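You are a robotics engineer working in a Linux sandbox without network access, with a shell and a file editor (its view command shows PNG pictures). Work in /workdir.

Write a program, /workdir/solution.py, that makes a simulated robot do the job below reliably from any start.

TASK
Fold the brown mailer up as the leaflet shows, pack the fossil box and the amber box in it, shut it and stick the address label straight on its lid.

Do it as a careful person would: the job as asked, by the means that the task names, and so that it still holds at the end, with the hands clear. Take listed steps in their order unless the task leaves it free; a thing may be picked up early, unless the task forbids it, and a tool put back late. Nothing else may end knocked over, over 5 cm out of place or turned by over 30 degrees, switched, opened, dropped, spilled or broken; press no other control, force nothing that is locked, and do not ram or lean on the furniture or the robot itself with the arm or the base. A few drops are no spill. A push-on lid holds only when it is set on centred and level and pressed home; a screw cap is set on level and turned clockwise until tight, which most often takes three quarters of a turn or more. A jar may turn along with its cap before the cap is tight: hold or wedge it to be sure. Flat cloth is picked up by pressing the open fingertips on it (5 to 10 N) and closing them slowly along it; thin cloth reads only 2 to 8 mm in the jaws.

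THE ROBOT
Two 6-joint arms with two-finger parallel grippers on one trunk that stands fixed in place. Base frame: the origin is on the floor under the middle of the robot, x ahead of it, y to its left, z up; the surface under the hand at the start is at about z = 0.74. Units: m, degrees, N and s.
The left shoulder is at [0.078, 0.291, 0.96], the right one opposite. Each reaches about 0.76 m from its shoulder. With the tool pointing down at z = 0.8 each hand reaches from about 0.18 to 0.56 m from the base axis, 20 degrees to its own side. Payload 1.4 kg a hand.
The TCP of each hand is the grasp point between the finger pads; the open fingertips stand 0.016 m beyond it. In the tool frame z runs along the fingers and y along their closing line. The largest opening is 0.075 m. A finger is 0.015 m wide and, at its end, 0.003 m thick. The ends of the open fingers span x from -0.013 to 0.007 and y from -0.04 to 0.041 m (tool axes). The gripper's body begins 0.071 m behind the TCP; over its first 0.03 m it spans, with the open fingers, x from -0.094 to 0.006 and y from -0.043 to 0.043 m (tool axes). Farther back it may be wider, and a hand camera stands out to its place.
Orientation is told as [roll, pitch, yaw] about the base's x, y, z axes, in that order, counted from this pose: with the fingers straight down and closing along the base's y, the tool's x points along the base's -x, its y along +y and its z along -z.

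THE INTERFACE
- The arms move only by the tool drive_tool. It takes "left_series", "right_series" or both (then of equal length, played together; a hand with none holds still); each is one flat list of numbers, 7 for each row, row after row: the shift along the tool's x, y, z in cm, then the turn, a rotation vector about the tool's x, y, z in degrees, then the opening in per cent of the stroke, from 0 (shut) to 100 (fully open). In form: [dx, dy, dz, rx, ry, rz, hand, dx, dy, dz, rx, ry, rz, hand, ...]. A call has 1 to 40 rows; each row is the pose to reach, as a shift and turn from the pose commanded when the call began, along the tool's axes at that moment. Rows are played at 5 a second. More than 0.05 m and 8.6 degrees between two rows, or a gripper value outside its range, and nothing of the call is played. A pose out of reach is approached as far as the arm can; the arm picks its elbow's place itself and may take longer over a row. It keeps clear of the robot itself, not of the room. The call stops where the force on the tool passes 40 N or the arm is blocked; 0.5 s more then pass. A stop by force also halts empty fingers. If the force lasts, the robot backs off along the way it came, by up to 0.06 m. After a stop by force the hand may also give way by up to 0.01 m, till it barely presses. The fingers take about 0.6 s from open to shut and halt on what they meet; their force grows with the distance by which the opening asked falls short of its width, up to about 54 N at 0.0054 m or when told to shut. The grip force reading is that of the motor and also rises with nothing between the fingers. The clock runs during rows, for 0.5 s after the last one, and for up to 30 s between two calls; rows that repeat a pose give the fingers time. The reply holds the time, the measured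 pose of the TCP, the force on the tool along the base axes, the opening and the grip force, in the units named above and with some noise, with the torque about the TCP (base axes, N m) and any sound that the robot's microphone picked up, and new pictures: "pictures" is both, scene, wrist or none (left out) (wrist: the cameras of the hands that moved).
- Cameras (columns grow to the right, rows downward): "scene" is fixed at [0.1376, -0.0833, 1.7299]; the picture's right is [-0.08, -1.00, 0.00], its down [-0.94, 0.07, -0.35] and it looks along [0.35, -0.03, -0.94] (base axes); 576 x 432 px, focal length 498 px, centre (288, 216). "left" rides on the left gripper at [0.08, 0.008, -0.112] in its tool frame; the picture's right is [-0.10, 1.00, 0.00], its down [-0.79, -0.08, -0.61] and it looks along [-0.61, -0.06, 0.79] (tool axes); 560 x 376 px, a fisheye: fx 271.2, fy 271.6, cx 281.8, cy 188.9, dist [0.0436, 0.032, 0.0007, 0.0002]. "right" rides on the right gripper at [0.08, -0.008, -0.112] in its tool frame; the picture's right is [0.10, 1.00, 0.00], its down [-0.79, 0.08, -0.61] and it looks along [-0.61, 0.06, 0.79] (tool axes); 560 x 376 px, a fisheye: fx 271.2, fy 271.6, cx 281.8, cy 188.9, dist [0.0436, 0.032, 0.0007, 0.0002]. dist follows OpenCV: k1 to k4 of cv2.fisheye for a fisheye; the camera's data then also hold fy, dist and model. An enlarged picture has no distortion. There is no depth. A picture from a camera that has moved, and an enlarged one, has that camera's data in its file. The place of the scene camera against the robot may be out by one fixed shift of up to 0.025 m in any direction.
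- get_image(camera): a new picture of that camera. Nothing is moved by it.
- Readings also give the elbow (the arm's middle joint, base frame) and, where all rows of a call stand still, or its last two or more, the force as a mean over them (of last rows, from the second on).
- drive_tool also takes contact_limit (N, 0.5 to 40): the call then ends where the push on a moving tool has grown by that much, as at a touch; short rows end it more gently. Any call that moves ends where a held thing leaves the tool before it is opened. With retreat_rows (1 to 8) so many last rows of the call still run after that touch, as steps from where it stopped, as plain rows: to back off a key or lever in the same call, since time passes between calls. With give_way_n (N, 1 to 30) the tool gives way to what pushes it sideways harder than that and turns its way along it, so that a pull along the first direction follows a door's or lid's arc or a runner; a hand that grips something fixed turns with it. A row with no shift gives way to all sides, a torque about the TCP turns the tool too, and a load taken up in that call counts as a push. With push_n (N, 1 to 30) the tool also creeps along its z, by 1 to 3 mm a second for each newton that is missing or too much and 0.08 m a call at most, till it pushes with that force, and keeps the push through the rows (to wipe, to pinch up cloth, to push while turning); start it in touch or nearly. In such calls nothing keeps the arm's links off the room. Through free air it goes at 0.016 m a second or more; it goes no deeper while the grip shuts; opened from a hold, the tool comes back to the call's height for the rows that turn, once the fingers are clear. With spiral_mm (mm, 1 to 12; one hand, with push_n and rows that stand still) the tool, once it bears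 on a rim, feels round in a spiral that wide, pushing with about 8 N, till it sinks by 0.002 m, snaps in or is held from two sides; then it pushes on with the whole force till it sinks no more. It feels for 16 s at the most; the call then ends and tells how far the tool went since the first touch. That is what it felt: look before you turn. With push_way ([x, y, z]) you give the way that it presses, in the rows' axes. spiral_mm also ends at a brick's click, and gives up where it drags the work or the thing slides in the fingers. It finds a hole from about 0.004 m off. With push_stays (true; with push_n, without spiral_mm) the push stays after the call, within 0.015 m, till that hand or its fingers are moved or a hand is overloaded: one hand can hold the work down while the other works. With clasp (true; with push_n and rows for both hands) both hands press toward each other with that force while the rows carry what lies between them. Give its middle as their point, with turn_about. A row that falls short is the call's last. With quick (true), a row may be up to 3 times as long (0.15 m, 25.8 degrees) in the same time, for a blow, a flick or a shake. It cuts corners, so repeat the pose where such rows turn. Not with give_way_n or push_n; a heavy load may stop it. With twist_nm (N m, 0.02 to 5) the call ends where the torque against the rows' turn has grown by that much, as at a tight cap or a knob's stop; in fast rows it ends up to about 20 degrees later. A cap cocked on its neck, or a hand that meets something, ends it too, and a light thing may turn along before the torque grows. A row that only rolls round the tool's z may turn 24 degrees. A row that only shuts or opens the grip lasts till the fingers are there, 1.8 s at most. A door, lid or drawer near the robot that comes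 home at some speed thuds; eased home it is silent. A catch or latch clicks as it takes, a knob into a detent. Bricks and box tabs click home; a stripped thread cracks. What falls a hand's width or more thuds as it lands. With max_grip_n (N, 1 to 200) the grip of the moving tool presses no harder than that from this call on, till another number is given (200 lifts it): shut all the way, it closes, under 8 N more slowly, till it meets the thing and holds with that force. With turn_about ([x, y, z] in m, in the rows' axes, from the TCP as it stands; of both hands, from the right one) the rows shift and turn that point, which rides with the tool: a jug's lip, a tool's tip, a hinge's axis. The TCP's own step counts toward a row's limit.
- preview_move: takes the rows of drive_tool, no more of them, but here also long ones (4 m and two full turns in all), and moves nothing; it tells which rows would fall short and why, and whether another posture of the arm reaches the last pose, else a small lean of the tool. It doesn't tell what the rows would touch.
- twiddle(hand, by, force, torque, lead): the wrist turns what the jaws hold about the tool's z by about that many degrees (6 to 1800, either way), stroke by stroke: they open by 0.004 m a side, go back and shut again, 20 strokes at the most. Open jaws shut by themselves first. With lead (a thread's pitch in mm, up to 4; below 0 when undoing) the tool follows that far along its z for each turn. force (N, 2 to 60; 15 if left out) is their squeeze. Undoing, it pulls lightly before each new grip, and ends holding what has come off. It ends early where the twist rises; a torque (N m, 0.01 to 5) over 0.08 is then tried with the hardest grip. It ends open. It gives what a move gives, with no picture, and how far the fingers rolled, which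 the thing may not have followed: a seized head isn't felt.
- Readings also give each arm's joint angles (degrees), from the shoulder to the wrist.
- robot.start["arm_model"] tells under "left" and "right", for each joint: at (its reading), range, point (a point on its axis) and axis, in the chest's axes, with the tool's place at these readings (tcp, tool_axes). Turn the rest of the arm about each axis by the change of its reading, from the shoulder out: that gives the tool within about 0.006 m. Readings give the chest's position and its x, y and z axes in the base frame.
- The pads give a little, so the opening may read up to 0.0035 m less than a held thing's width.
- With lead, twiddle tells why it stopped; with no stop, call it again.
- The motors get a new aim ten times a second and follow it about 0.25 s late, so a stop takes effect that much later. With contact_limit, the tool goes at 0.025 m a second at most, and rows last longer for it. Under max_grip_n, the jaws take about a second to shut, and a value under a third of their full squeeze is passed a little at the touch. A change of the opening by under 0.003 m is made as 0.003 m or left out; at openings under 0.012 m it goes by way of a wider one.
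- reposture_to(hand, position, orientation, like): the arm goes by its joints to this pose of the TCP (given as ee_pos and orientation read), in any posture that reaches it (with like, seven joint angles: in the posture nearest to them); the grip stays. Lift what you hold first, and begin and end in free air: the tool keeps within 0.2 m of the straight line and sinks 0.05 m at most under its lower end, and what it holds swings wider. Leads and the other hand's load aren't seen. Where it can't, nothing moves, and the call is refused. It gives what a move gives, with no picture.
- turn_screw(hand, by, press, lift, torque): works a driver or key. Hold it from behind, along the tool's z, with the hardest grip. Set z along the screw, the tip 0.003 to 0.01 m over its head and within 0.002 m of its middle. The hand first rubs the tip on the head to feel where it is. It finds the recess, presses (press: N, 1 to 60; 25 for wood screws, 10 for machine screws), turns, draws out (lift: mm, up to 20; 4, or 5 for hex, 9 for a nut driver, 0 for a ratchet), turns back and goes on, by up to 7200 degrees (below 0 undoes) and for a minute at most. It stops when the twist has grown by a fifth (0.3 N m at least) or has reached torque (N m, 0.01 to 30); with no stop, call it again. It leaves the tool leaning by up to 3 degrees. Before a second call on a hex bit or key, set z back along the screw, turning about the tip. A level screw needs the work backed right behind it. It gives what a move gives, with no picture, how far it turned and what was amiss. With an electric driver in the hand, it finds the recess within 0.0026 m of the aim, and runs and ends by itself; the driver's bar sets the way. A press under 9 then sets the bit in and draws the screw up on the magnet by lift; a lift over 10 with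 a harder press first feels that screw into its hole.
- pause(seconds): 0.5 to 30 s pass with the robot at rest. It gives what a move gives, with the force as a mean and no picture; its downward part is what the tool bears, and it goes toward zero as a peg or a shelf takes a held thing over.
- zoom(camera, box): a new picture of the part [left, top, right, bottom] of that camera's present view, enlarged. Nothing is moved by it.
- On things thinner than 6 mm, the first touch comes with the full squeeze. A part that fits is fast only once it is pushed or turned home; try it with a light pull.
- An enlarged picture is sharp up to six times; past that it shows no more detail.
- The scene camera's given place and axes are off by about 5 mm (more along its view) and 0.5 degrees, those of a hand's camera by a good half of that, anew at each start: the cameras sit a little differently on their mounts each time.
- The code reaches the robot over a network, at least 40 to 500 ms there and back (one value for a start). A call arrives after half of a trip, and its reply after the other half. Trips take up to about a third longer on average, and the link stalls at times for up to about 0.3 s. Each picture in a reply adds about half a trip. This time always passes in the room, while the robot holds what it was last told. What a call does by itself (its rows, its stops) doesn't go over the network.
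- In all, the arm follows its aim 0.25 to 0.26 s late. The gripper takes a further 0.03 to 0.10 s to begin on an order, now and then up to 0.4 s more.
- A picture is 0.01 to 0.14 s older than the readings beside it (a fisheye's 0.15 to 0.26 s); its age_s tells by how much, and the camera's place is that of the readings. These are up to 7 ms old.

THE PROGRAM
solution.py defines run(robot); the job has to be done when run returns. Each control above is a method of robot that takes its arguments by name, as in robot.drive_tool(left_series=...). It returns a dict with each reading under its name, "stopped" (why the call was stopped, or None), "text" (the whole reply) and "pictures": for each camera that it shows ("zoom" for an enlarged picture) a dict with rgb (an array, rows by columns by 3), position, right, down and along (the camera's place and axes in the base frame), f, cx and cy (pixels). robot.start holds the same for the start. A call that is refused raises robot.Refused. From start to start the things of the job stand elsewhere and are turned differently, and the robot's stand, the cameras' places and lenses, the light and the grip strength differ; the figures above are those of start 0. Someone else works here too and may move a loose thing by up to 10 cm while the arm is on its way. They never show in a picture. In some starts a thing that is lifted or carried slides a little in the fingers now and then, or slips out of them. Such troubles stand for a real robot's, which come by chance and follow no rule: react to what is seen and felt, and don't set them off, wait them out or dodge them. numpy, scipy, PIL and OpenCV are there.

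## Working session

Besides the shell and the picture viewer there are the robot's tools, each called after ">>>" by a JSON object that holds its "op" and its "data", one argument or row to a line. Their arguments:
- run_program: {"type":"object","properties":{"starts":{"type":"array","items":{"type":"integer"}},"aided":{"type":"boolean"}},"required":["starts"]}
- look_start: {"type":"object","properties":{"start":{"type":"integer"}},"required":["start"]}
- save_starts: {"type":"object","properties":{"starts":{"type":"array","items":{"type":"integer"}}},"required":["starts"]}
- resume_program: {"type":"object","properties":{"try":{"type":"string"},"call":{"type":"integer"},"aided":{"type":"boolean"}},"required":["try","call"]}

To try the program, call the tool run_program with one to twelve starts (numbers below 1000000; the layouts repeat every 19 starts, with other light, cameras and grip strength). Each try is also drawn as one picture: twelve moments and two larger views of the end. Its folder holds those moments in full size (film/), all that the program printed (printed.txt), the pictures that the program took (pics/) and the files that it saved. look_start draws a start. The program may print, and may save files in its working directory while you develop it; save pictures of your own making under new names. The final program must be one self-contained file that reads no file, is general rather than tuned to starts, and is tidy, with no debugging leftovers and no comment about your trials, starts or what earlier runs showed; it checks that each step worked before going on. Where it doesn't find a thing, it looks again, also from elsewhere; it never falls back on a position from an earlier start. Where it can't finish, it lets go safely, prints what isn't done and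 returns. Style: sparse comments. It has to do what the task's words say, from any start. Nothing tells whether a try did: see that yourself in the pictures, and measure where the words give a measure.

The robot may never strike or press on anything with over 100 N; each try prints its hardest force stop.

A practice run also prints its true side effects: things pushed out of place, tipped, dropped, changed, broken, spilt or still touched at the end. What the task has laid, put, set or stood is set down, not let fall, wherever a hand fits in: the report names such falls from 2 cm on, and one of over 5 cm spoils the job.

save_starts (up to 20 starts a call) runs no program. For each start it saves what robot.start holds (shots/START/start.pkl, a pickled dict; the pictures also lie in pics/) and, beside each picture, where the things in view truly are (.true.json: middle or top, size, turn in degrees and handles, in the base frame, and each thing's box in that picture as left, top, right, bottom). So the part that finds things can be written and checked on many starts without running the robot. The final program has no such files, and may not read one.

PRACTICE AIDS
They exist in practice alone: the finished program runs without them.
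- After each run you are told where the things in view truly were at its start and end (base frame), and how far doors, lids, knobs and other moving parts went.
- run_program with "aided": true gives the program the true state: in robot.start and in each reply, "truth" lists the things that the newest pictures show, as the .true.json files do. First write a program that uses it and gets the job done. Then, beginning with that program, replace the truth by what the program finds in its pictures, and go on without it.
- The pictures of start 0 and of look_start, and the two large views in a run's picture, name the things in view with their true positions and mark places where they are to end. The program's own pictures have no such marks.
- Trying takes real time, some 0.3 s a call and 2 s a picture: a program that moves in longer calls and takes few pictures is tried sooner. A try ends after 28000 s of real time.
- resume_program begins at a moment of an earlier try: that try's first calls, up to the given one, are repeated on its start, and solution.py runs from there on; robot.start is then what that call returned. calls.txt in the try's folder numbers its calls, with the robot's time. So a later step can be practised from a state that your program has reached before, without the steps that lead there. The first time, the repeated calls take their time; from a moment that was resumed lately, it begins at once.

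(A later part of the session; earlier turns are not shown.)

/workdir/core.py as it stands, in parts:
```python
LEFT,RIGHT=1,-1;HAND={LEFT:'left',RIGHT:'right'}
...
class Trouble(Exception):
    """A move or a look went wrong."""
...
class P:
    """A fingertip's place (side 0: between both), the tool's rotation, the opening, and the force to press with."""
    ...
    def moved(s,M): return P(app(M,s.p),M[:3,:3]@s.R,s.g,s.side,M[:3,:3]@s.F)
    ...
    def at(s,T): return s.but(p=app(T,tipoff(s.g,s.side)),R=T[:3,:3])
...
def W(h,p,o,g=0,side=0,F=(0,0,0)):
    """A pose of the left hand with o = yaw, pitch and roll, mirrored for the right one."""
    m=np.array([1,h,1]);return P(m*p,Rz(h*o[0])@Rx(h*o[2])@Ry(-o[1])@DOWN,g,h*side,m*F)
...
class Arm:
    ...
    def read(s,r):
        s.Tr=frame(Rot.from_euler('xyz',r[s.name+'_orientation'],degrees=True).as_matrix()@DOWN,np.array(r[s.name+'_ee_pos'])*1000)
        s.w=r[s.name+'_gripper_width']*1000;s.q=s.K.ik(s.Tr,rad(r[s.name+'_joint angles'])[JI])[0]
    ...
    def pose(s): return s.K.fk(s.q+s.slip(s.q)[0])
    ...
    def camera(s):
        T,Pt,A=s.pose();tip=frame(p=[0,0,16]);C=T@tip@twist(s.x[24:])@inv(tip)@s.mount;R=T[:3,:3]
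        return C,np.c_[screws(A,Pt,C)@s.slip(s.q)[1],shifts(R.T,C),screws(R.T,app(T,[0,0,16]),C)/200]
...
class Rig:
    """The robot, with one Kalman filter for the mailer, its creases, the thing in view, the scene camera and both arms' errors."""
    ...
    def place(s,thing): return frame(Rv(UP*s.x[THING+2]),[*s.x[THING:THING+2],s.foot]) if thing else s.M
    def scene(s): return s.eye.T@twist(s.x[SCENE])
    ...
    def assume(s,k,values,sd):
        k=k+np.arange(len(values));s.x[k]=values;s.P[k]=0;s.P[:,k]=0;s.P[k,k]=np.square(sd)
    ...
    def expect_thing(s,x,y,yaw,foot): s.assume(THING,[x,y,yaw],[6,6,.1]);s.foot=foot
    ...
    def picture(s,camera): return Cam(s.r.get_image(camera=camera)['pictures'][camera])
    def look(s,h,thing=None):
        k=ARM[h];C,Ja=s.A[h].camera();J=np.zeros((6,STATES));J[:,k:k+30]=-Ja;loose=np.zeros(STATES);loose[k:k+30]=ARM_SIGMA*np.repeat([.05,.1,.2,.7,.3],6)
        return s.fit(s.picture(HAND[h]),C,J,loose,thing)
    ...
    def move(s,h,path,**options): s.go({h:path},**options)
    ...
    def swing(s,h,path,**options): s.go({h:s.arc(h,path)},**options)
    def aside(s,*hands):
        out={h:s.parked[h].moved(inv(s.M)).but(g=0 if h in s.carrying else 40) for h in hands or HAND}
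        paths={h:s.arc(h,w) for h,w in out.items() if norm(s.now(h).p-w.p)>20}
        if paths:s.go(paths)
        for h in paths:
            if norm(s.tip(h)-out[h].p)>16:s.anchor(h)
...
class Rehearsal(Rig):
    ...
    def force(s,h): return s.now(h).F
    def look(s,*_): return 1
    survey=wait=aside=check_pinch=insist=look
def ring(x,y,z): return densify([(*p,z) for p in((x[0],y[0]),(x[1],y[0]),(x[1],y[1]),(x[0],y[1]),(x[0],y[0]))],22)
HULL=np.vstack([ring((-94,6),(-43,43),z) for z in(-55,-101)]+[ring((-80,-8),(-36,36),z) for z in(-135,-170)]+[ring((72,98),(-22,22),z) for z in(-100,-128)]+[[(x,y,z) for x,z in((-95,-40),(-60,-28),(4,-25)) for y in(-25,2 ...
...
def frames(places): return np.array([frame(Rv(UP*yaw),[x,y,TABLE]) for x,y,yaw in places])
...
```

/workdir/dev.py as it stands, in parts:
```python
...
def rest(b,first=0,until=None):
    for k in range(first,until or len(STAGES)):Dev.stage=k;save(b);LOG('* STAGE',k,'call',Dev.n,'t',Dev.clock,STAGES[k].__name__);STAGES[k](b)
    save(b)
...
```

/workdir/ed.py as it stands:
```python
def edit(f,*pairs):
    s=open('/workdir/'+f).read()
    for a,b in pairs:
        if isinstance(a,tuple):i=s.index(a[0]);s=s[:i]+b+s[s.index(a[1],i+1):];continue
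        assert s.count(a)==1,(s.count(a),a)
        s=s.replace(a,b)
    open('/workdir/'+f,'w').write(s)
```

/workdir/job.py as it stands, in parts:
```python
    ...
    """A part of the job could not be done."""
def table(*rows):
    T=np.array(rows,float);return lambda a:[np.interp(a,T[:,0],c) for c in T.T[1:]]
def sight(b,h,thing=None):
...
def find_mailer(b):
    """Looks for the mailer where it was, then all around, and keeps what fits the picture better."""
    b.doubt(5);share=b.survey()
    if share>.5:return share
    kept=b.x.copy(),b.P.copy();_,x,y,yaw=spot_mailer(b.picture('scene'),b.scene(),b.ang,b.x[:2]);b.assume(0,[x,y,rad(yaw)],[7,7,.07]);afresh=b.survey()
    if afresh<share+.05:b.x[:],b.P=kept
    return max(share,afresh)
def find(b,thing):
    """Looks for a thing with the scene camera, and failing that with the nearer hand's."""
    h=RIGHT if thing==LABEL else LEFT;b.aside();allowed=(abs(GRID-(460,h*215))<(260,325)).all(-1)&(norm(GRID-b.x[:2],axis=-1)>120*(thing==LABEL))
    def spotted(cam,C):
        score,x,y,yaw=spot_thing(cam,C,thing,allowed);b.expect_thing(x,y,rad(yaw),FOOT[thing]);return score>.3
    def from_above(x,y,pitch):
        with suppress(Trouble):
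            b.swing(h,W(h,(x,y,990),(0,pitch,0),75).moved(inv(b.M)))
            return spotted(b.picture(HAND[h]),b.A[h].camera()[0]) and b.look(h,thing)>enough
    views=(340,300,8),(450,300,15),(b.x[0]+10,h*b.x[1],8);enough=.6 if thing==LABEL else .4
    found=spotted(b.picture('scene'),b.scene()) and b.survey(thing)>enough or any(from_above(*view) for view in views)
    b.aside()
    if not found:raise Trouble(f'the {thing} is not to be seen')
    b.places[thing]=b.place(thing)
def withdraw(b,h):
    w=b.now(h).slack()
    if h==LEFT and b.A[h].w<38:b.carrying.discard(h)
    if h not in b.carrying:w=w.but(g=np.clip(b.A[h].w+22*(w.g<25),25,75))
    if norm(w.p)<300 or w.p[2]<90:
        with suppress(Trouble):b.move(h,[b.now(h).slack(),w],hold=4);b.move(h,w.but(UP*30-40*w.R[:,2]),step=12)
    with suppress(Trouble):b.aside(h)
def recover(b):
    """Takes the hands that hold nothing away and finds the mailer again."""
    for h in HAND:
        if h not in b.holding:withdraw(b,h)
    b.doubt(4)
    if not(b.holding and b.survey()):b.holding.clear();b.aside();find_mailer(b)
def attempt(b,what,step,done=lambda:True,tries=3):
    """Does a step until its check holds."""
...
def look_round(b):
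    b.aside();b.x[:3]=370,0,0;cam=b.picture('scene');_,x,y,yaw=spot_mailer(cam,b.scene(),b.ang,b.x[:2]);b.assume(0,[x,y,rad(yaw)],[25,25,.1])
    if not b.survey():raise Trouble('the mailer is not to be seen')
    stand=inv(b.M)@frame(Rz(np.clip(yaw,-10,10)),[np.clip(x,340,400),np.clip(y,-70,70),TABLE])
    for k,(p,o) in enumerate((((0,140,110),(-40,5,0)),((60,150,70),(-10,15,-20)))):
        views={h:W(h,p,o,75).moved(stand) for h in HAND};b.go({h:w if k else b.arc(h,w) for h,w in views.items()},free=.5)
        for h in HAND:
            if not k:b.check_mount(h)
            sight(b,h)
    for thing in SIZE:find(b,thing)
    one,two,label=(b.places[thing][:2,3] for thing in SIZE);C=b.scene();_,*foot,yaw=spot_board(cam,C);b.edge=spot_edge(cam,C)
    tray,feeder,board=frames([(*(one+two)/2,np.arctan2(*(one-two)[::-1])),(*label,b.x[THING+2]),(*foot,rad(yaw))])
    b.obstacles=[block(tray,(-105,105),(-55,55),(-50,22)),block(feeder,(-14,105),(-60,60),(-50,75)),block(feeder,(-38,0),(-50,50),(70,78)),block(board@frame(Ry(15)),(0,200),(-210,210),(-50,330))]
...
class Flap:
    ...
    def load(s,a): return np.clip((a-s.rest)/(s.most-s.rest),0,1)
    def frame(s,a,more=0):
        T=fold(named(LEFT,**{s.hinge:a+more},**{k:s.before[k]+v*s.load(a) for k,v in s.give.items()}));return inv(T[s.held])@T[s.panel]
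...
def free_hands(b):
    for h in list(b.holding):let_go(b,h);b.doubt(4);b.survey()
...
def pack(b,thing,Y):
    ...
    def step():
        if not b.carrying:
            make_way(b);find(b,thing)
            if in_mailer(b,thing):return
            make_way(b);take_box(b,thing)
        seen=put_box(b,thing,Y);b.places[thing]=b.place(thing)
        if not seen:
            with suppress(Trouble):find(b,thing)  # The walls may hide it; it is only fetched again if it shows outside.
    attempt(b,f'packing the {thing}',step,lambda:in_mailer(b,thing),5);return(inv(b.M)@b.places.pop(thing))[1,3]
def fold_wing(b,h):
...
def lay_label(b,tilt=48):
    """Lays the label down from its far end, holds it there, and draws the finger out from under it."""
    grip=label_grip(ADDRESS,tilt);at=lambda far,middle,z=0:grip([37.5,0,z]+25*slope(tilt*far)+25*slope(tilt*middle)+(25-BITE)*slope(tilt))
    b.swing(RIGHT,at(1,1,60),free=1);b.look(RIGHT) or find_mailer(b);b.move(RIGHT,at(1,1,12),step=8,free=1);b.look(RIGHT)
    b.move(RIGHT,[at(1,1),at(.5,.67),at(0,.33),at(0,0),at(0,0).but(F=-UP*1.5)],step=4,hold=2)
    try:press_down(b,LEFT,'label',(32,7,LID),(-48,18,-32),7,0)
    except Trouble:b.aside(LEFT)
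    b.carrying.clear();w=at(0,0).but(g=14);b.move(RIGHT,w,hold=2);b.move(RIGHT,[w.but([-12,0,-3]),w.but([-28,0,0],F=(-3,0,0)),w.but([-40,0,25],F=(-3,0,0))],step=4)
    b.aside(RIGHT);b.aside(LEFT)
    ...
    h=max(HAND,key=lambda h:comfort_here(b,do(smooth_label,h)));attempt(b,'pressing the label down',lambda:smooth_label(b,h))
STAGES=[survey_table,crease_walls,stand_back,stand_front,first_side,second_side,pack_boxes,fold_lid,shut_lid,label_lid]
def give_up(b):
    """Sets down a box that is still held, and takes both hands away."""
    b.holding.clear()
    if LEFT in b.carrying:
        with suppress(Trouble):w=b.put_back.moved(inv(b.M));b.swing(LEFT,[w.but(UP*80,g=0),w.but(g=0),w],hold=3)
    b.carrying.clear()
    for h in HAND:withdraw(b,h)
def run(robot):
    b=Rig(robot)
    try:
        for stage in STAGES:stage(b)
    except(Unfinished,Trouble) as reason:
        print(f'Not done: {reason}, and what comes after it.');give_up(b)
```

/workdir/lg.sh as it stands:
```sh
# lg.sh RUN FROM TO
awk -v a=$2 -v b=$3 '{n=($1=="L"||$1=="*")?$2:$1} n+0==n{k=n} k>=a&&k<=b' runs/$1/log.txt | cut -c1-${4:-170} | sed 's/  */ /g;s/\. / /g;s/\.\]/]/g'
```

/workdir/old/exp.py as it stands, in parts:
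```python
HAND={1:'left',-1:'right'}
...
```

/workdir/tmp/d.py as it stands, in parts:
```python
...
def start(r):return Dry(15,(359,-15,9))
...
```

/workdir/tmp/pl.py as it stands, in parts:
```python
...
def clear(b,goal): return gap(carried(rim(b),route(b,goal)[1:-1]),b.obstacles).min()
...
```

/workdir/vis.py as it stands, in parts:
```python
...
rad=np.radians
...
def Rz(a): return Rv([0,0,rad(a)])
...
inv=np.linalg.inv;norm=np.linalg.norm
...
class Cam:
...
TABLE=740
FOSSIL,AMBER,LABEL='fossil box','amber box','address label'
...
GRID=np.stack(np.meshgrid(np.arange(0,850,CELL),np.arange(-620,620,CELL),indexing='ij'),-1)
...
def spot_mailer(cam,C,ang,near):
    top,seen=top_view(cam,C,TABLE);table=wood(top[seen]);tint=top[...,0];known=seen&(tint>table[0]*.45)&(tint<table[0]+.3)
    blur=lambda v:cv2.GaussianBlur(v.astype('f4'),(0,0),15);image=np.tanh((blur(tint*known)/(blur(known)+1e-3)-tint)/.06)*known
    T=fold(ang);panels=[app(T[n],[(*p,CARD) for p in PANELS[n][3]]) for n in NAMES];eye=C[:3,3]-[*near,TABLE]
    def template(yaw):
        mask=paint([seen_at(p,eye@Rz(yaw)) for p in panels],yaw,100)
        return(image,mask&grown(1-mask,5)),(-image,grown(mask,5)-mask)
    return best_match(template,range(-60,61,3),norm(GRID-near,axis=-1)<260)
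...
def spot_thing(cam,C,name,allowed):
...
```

View /workdir/runs/101_start240/film.png

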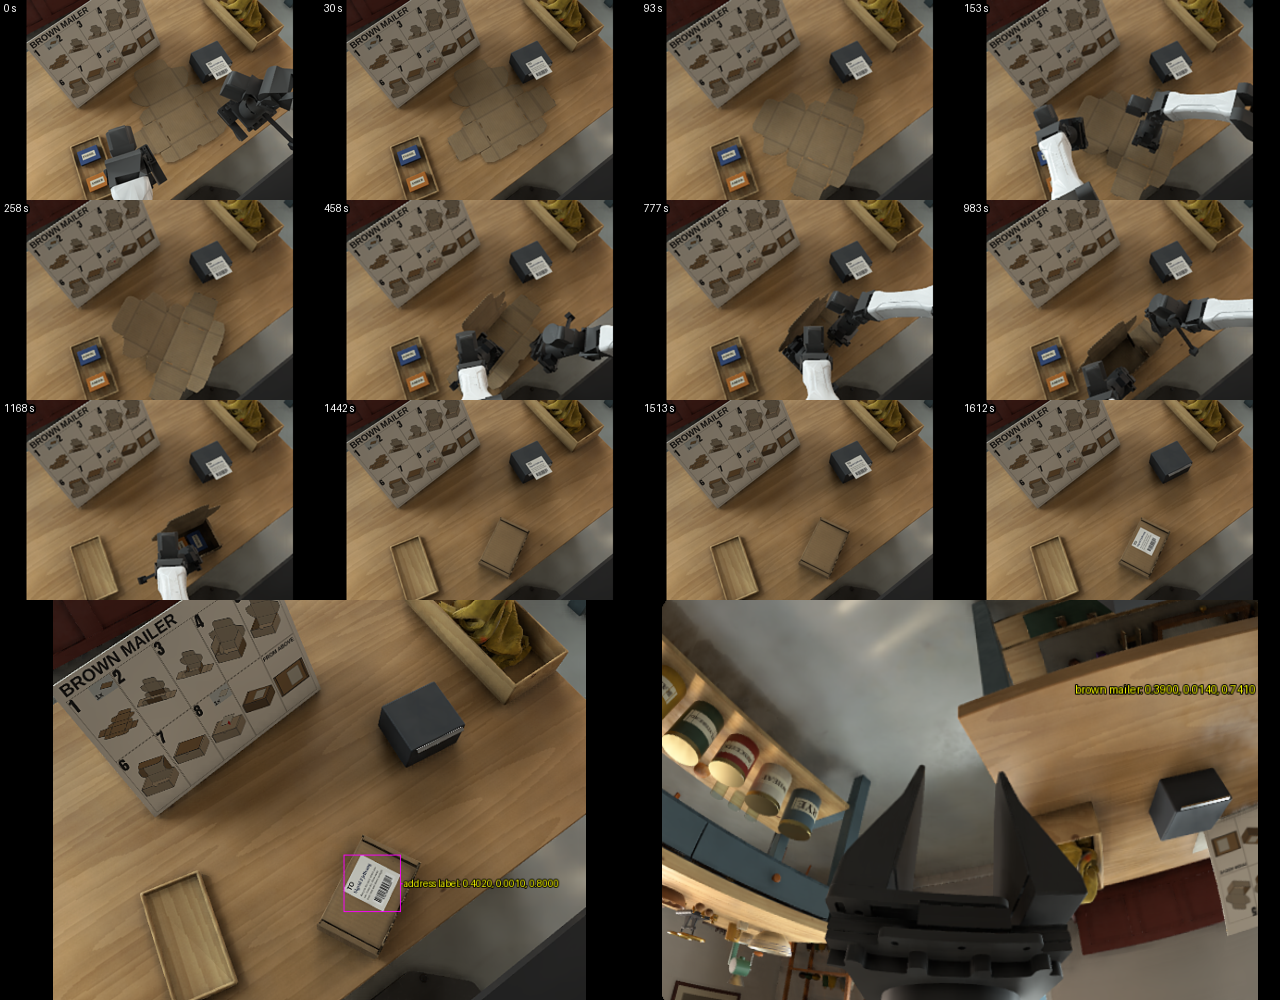

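```bash
cd /workdir && bash lg.sh 101_start256 386 412 150; echo; grep -h "folding the .* wing" runs/101*/log.txt | grep -oE "(right|left) wing.*" | sed -E 's/lid=[^ ]* //' | tr '\n' ';' | cut -c1-1800; echo; for d in runs/101_*; do echo -n "${d#runs/101_start}:$(grep -c "^ *[0-9]* flick" $d/log.txt) "; done
```

```text
 386 bear<take_front l [-55 47 36] err [-2.1 0.1 -2.6] F [ -0.2 1.3 -12.3] w 2.3
 L 387 scene 179/0.65 [385 85 10] err [-11.5 4.9 1 ] 
* 387 holding the front wall ok [385 85 10] 
* 387 moving the mailer ok [385 85 10] 
 389 turn_ear<fold_wing r [ 74 -140 182] err [1.7 2.2 3.7] F [-0.3 -0.4 -0.4] w 0.0
 L 390 right 55/0.60 [386 85 10] err [-11.2 5.2 0.9] tip [-0.6 2 2.7] 
 391 turn_ear<fold_wing r [ 74 -115 122] err [2.4 0.4 3.1] F [-0.2 0.1 -0.5] w 0.0
 392 turn_ear<fold_wing r [ 45 -48 123] err [ 14.3 -29 -1.4] F [-0.3 4.9 -0.1] w 0.0
 393 insist<turn_ear r [ 45 -48 123] err [ 14.4 -26.3 -1.3] F [-1.9 6.4 0.6] w 0.0
 395 turn_ear<fold_wing r [ 23 -89 122] err [ 3.9 -1.6 2 ] F [-0.9 -0.1 0.3] w 0.0
 396 turn_ear<fold_wing r [ -2 -139 222] err [ 0.6 -0.5 0.2] F [-0.1 0.1 0 ] w 0.0
 L 397 right 52/0.57 [386 86 10] err [-13.3 -1.1 -1.1] tip [ 1 -1.9 1.5] wingR=53(52)
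 L 399 scene 155/0.60 [386 89 12] err [-13.1 2.2 1 ] lid=3(2) wingR=52
* 399 folding the right wing NOT OK [386 89 12] lid=3(2) wingR=52
 401 turn_ear<fold_wing r [ 33 -133 180] err [1.9 1.2 2.9] F [-0.3 -0.3 -0.3] w 0.0
 L 402 right 77/0.51 [387 90 12] err [-11.8 3.3 1 ] tip [-1.9 -0.3 2 ] lid=3(2) wingR=53(52)
 403 turn_ear<fold_wing r [ 33 -108 120] err [ 1.8 -0.5 1.6] F [-0.1 0.2 -0.3] w 0.0
 404 turn_ear<fold_wing r [ 45 -48 123] err [ 2.6 -2.7 1.3] F [ 1.7 1.2 -0.3] w 0.0
 405 insist<turn_ear r [ 45 -48 123] err [3.6 2.4 5 ] F [0.5 0.3 0.4] w 0.0
 407 turn_ear<fold_wing r [ 23 -89 122] err [ 2.1 -0.3 1.9] F [-0.3 0 -0.1] w 0.0
 408 turn_ear<fold_wing r [ -2 -139 222] err [-0.4 -0.1 -0.9] F [-0.1 -0.1 0.2] w 0.0
 L 409 right 23/0.27 [387 91 12] err [-12 3.6 1 ] tip [ 1.2 -1.6 0.9] lid=-4(-2) wingR=91(96)
 L 411 scene 167/0.61 [387 91 12] err [-12.1 3.8 1.1] wingR=94
* 411 folding the right wing ok [387 91 12] wingR=94
 412 let_go<fold_lid l [-62 43 39] err [ 3.1 -0.6 1.2] F [-0.3 -0.3 -0.6] w 36.3

right wing ok [400. -14. -10.] wingL=7(6) wingR=94;left wing ok [400. -14. -10.] wingL=91 wingR=95(93);right wing ok [437.  62.   5.] wingL=7(7) wingR=90;left wing ok [435.  61.   5.] wingL=91 wingR=90(92);right wing ok [451.  40.  -2.] wingR=92;left wing ok [448.  39.  -2.] wingL=92 wingR=92(94);right wing ok [383.  64.  11.] wingR=95;left wing ok [392.  61.   2.] wingL=95 wingR=96(94);right wing ok [382. -54. -20.] wingR=94;left wing ok [381. -54. -20.] wingL=93 wingR=94(94);right wing ok [399.  22.  -6.] wingR=91;left wing ok [398.  23.  -6.] wingL=90 wingR=92(92);right wing NOT OK [400.  27. -18.] wingR=58;right wing ok [401.  27. -18.] wingR=95;left wing NOT OK [400.  25. -21.] wingL=64 wingR=95(95);left wing ok [401.  24. -21.] wingL=91 wingR=96(95);right wing ok [374.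   1.  -5.] wingR=90;left wing ok [372.   2.  -5.] wingL=94 wingR=91(90);right wing ok [416.  46.  -7.] wingL=3(4) wingR=93;left wing ok [417.  45.  -6.] wingL=90 wingR=93(92);right wing ok [378.  43.   6.] wingR=94;left wing ok [378.  44.   6.] wingL=92 wingR=95(93);right wing NOT OK [386.  89.  12.] wingR=52;right wing ok [387.  91.  12.] wingR=94;left wing NOT OK [398.  78.   0.] wingL=54 wingR=95(96);left wing ok [398.  76.   1.] wingL=97 wingR=95(96);right wing ok [413.  63.  -0.] wingR=94;left wing ok [411.  65.  -0.] wingL=97 wingR=94(92);

240:35 241:42 245:28 246:35 247:28 248:28 249:35 251:35 253:42 254:28 256:28 257:28 
```

```bash
cd /workdir && for d in runs/09[0-4]_* runs/101_*; do echo -n "${d#runs/}: "; grep -E "^ *[0-9]+ (take_label|lay_label)" $d/log.txt | grep -oE "w [0-9.]+" | cut -c3- | awk '$1<3' | tr '\n' ' ' ; echo -n "| "; grep -E "^ *[0-9]+ (turn_ear)" $d/log.txt | grep -oE "w [0-9.]+" | cut -c3- | sort | uniq -c | awk '{printf "%s:%s ",$2,$1}'; echo; done | sed 's/_start/_/' | grep -v ": |" | cut -c1-110 | tail -44
```

```text
090_23: 0.0 0.0 0.0 0.0 0.0 0.3 0.3 0.3 0.3 0.3 | 0.0:30 
090_32: 0.2 0.2 0.2 0.2 0.2 | 0.0:30 
090_33: 0.0 0.0 0.0 0.0 0.0 | 0.0:30 
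090_34: 0.2 0.2 0.2 0.2 0.2 | 0.0:30 
090_37: 0.0 0.0 0.0 0.0 0.0 | 0.0:30 
090_49: 0.2 0.2 0.2 0.2 0.2 | 0.0:30 
093_200: 0.2 0.2 0.2 0.2 0.2 | 0.0:30 
093_209: 0.4 0.4 0.4 0.4 0.4 | 0.0:30 
093_210: 0.4 0.4 0.4 0.4 0.4 0.0 0.0 0.0 0.0 0.0 0.0 0.0 0.0 | 0.0:30 
093_214: 0.3 0.3 0.2 0.2 0.2 | 0.0:30 
093_215: 0.3 0.3 0.3 0.3 0.3 | 0.0:30 
093_218: 0.0 0.0 0.0 0.0 0.0 | 0.0:30 
093_225: 0.3 0.3 0.3 0.3 0.3 | 0.0:40 
093_226: 0.0 0.0 0.0 0.0 0.0 | 0.0:30 
094_200: 0.4 0.4 0.4 0.4 0.4 | 0.0:30 
094_210: 0.4 0.4 0.0 0.0 0.0 | 0.0:30 
094_211: 0.2 0.2 0.2 0.2 0.2 | 0.0:30 
094_22: 0.3 0.3 0.3 0.3 0.3 | 0.0:30 
094_221: 0.2 0.2 0.2 0.2 0.2 | 0.0:30 
094_226: 0.2 0.2 0.2 0.2 0.2 | 0.0:30 
094_227: 0.2 0.2 0.2 0.2 0.2 | 0.0:30 
094_228: 0.4 0.4 0.4 0.4 0.4 | 0.0:30 
094_230: 0.4 0.4 0.4 0.4 0.4 | 0.0:30 
094_231: 0.0 0.0 0.0 0.0 0.0 | 0.0:30 
094_232: 0.3 0.3 0.3 0.3 0.3 | 0.0:30 
101_240: 0.0 0.0 0.0 0.0 0.0 0.2 0.2 0.2 0.2 0.2 | 0.0:35 
101_241: 0.0 0.0 0.0 0.0 0.0 | 0.0:30 
101_245: 0.0 0.0 0.0 0.0 0.0 | 0.0:30 
101_246: 0.3 0.3 0.3 0.3 0.3 | 0.0:30 
101_247: 0.2 0.2 0.2 0.2 0.2 | 0.0:30 
101_248: 0.3 0.3 0.3 0.3 0.3 | 0.0:30 
101_249: 0.2 0.2 0.2 0.2 0.2 | 0.0:40 
101_251: 0.3 0.3 0.3 0.3 0.3 | 0.0:30 
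101_253: 0.2 0.0 0.0 0.0 0.0 | 0.0:30 
101_254: 0.2 0.2 0.2 0.2 0.2 | 0.0:30 
101_256: 0.3 0.3 0.3 0.3 0.3 | 0.0:40 
101_257: 0.1 0.1 0.1 0.1 0.1 | 0.0:30 
```

```bash
cd /workdir && cat ed.py tmp/inj3.py; cat > tmp/wm.py <<'E'
import pickle,json,glob,sys
exec(open('vis.py').read()+open('core.py').read()+open('job.py').read())
class R:pass
out=[]
for n in list(range(0,19))+[22,26,29]:
    st=pickle.load(open(f'shots/{n}/start.pkl','rb'));r=R();r.start=st;b=Rig(r)
    t=json.load(open(glob.glob(f'shots/{n}/pics/*scene.true.json')[0]));t=t['things'] if isinstance(t,dict) else t
    m=[x for x in t if x['name']=='brown mailer']
    if not m:continue
    m=m[0];tr=np.r_[np.array(m['centre'][:2])*1000,m['yaw']+90];s=f'{n}'
    for h in HAND:
        sc,*p=spot_mailer(Cam(st['pictures'][HAND[h]]),b.A[h].camera()[0],b.ang,np.array([370,0]));s+=f' | {sc:.2f} {np.round(p-tr).astype(int)}'
    print(s)
E
python3 tmp/wm.py
```

```text
def edit(f,*pairs):
    s=open('/workdir/'+f).read()
    for a,b in pairs:
        if isinstance(a,tuple):i=s.index(a[0]);s=s[:i]+b+s[s.index(a[1],i+1):];continue
        assert s.count(a)==1,(s.count(a),a)
        s=s.replace(a,b)
    open('/workdir/'+f,'w').write(s)
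_sv=Rig.survey
def survey(s,thing=None):
    if thing and int(s.eye.T[0,3])%3==0:LOG('* INJECT no scene view of',thing);return 0
    return _sv(s,thing)
Rig.survey=survey
_put=put_box;Dev.dropped=0
def put_box(b,thing=FOSSIL,Y=-28):
    k=int(b.eye.T[1,3])%4
    if type(b) is Rig and int(b.eye.T[0,3])%3==1 and not Dev.dropped and thing==(FOSSIL,AMBER)[k%2]:
        Dev.dropped=1;LOG('* INJECT drop',thing,k);w=box_grip((-45,170,185)) if k<2 else b.now(LEFT)
        b.swing(LEFT,w);b.move(LEFT,w.but(g=60),hold=5);b.move(LEFT,w,hold=5)
    return _put(b,thing,Y)
0 | 0.84 [-12 -17   2] | 0.89 [-3 -5 -1]
1 | 0.28 [45 84 -7] | 0.89 [-3 -9  2]
2 | 0.96 [-6 10  1] | 0.92 [-6 10  1]
3 | 0.43 [-47  12  -4] | 1.04 [-5  6  2]
4 | 0.58 [2 5 3] | 0.57 [11 35 -3]
5 | 0.60 [14  4  4] | 0.71 [ 8 13  1]
6 | 0.85 [-1  0  2] | 0.93 [ 8  6 -1]
7 | 0.74 [-2 10  4] | 0.64 [-2 25 -2]
8 | 0.65 [42 -5  5] | 0.98 [ 9 22 -1]
9 | 0.39 [ 3 53 -2] | 0.97 [-18  11   4]
10 | 0.35 [-8 -9 -1] | 0.94 [-14  -9   2]
11 | 0.68 [-5 -6 -1] | 0.93 [-14   6   2]
12 | 0.42 [23 22  5] | 0.44 [-13 -11  -1]
13 | 0.78 [ 1 15 -1] | 0.57 [ -5 -27  -4]
14 | 0.85 [-8 -3 -3] | 0.62 [ -8 -15   3]
15 | 0.53 [-17  13  -3] | 0.81 [1 7 6]
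16 | 0.50 [-18  27  -2] | 0.76 [-12  -9   1]
17 | 0.91 [-5  2  0] | 0.78 [-14   5  -3]
18 | 0.32 [-7  7  1] | 0.70 [-4 28 -5]Traceback (most recent call last):
  File "/workdir/tmp/wm.py", line 6, in <module>
    st=pickle.load(open(f'shots/{n}/start.pkl','rb'));r=R();r.start=st;b=Rig(r)
                   ~~~~^^^^^^^^^^^^^^^^^^^^^^^^^^^^^
FileNotFoundError: [Errno 2] No such file or directory: 'shots/22/start.pkl'
```

```bash
cd /workdir && cat > tmp/e1.py <<'E'
import sys;sys.path.insert(0,'/workdir')
from ed import edit
edit('job.py',
(('def find(b,thing):','def withdraw'),'''def look_out(b,h,x,y,pitch):
    """Takes a hand high over the table; returns its camera's picture and pose."""
    b.swing(h,W(h,(x,y,990),(0,pitch,0),75).moved(inv(b.M)));return b.picture(HAND[h]),b.A[h].camera()[0]
def search_mailer(b):
    """Looks for the mailer with the cameras of the free hands."""
    for h in[h for h in HAND if h not in b.carrying]:
        with suppress(Trouble):
            _,x,y,yaw=spot_mailer(*look_out(b,h,300,150,3),b.ang,b.x[:2]);kept=b.x.copy(),b.P.copy();b.assume(0,[x,y,rad(yaw)],[15,15,.08]);found=b.look(h)>.4
            if not found:b.x[:],b.P=kept
            b.aside(h)
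            if found:return True
    return False
def find(b,thing):
    """Looks for a thing with the scene camera, and failing that with the nearer hand's."""
    h=RIGHT if thing==LABEL else LEFT;b.aside();allowed=(abs(GRID-(460,h*215))<(260,325)).all(-1)&(norm(GRID-b.x[:2],axis=-1)>120*(thing==LABEL))
    def spotted(cam,C):
        score,x,y,yaw=spot_thing(cam,C,thing,allowed);b.expect_thing(x,y,rad(yaw),FOOT[thing]);return score>.3
    def from_above(view):
        with suppress(Trouble):return spotted(*look_out(b,h,*view)) and b.look(h,thing)>enough
    views=(340,300,8),(450,300,15),(b.x[0]+10,h*b.x[1],8);enough=.6 if thing==LABEL else .4
    found=(spotted(b.picture('scene'),b.scene()) and b.survey(thing)>enough) or any(map(from_above,views))
    b.aside()
    if not found:raise Trouble(f'the {thing} is not to be seen')
    b.places[thing]=b.place(thing)
'''),
("    if not(b.holding and b.survey()):b.holding.clear();b.aside();find_mailer(b)\n","""    if b.holding and b.survey():return
    free_hands(b);b.aside()
    if not find_mailer(b):search_mailer(b)
"""),
("""    b.aside();b.x[:3]=370,0,0;cam=b.picture('scene');_,x,y,yaw=spot_mailer(cam,b.scene(),b.ang,b.x[:2]);b.assume(0,[x,y,rad(yaw)],[25,25,.1])
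    if not b.survey():raise Trouble('the mailer is not to be seen')
    stand=inv(b.M)@frame(Rz(np.clip(yaw,-10,10)),[np.clip(x,340,400),np.clip(y,-70,70),TABLE])
""",'''    """Finds the mailer, calibrates both arms on it, and notes what stands around it."""
    b.aside();cam=b.picture('scene');_,x,y,yaw=spot_mailer(cam,b.scene(),b.ang,WORKSPACE);b.assume(0,[x,y,rad(yaw)],[25,25,.1])
    if not(b.survey() or search_mailer(b)):raise Trouble('the mailer is not to be seen')
    stand=inv(b.M)@frames([np.clip(b.x[:3],(340,-70,rad(-10)),(400,70,rad(10)))])[0]
'''),
("def table(*rows):\n",'WORKSPACE=np.array([370,0])\ndef table(*rows):\n    """A function that interpolates the other columns by the first."""\n'),
("b.swing(RIGHT,at(1,1,60),free=1);b.look(RIGHT) or find_mailer(b);b.move(RIGHT,at(1,1,12),step=8,free=1);b.look(RIGHT)\n",
"""b.swing(RIGHT,at(1,1,60),free=1)
    if b.survey(LABEL)>.8:b.carrying.clear();raise Trouble('the label is still on the feeder')
    if not b.look(RIGHT):find_mailer(b)
    b.move(RIGHT,at(1,1,12),step=8,free=1);b.look(RIGHT)
"""),
("""            with suppress(Trouble):find(b,thing)  # The walls may hide it; it is only fetched again if it shows outside.
""","""            '# The walls may hide it; it is only fetched again if it shows outside.'
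            with suppress(Trouble):find(b,thing)
"""),
("STAGES=[survey_table,crease_walls,stand_back,stand_front,first_side,second_side,pack_boxes,fold_lid,shut_lid,label_lid]",
"STAGES=[('finding the things',survey_table),('creasing the walls',crease_walls),('standing the back wall up',stand_back),('standing the front wall up',stand_front),('folding the first side',first_side),('folding the second side',second_side),('packing the boxes',pack_boxes),('folding the wings and the tuck flap',fold_lid),('shutting the lid',shut_lid),('sticking the label on',label_lid)]"),
("""    try:
        for stage in STAGES:stage(b)
    except(Unfinished,Trouble) as reason:
        print(f'Not done: {reason}, and what comes after it.');give_up(b)""","""    for k,(_,stage) in enumerate(STAGES):
        try:stage(b)
        except(Unfinished,Trouble,robot.Refused,np.linalg.LinAlgError) as reason:
            print(f'Gave up: {reason}.');print('Not done:',', '.join(what for what,_ in STAGES[k:]));give_up(b);return
    print('The mailer is folded, packed, shut and labelled.')"""),
)
edit('core.py',("""    def look(s,*_): return 1
    survey=wait=aside=check_pinch=insist=look""","""    def look(s,*_): return 1
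    def survey(s,*_): return 0
    wait=aside=check_pinch=insist=survey"""))
edit('dev.py',("STAGES[k].__name__);STAGES[k](b)","STAGES[k][0]);STAGES[k][1](b)"))
E
python3 tmp/e1.py; grep -n "STAGES" tmp/*.py dry.py | cut -c1-120; sed -n 1,12p dry.py | cut -c1-200
```

```text
tmp/e1.py:52:("STAGES=[survey_table,crease_walls,stand_back,stand_front,first_side,second_side,pack_boxes,fold_lid,shut_
tmp/e1.py:53:"STAGES=[('finding the things',survey_table),('creasing the walls',crease_walls),('standing the back wall u
tmp/e1.py:55:        for stage in STAGES:stage(b)
tmp/e1.py:57:        print(f'Not done: {reason}, and what comes after it.');give_up(b)""","""    for k,(_,stage) in enum
tmp/e1.py:60:            print(f'Gave up: {reason}.');print('Not done:',', '.join(what for what,_ in STAGES[k:]));give_u
tmp/e1.py:67:edit('dev.py',("STAGES[k].__name__);STAGES[k](b)","STAGES[k][0]);STAGES[k][1](b)"))
tmp/inj.py:8:_st=STAGES[0]
tmp/inj.py:12:STAGES[0]=survey_table
tmp/t8.py:19:    for st in STAGES[1:]:
# offline run of the steps with ideal arms: arm-arm gap on commanded poses, card clearance
from scipy.spatial import cKDTree
OUT=np.array([(4,16),(-6,16),(-9,14.4),(-17,5.6),(-28,-10),(-60,-28),(-95,-40),(-95,-55),(4,-55),(4,16)],float)
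_f=np.vstack([densify(OUT,6),[(x,z) for x in range(-92,4,10) for z in range(-52,16,10) if cv2.pointPolygonTest(OUT.astype('f4'),(x,z),False)>0]])
def boxpts(x,y,z,st=12):
    G=np.stack(np.meshgrid(*[np.linspace(a,b,int(abs(b-a)/st)+2) for a,b in(x,y,z)]),-1).reshape(-1,3)
    return G[np.any([(G[:,i]==v) for i,r in enumerate((x,y,z)) for v in r],0)]
BODY=np.vstack([boxpts((-94,6),(-43,43),(-101,-55))]);MOTOR=boxpts((-76,-12),(-32,32),(-131,-101))
CAMERA=np.vstack([boxpts((0,75),(-6,6),(-122,-108)),boxpts((72,98),(-22,22),(-128,-100))])
def hand_cloud(g):
    F=np.vstack([np.c_[_f[:,0],s*(g/2+t*(3+(16-_f[:,1])*.3)),_f[:,1]] for s in(1,-1) for t in(0,1)])
    return {'tip':F[F[:,2]>4],'fing':F[F[:,2]<=4],'body':BODY,'motor':MOTOR,'cam':CAMERA}
```

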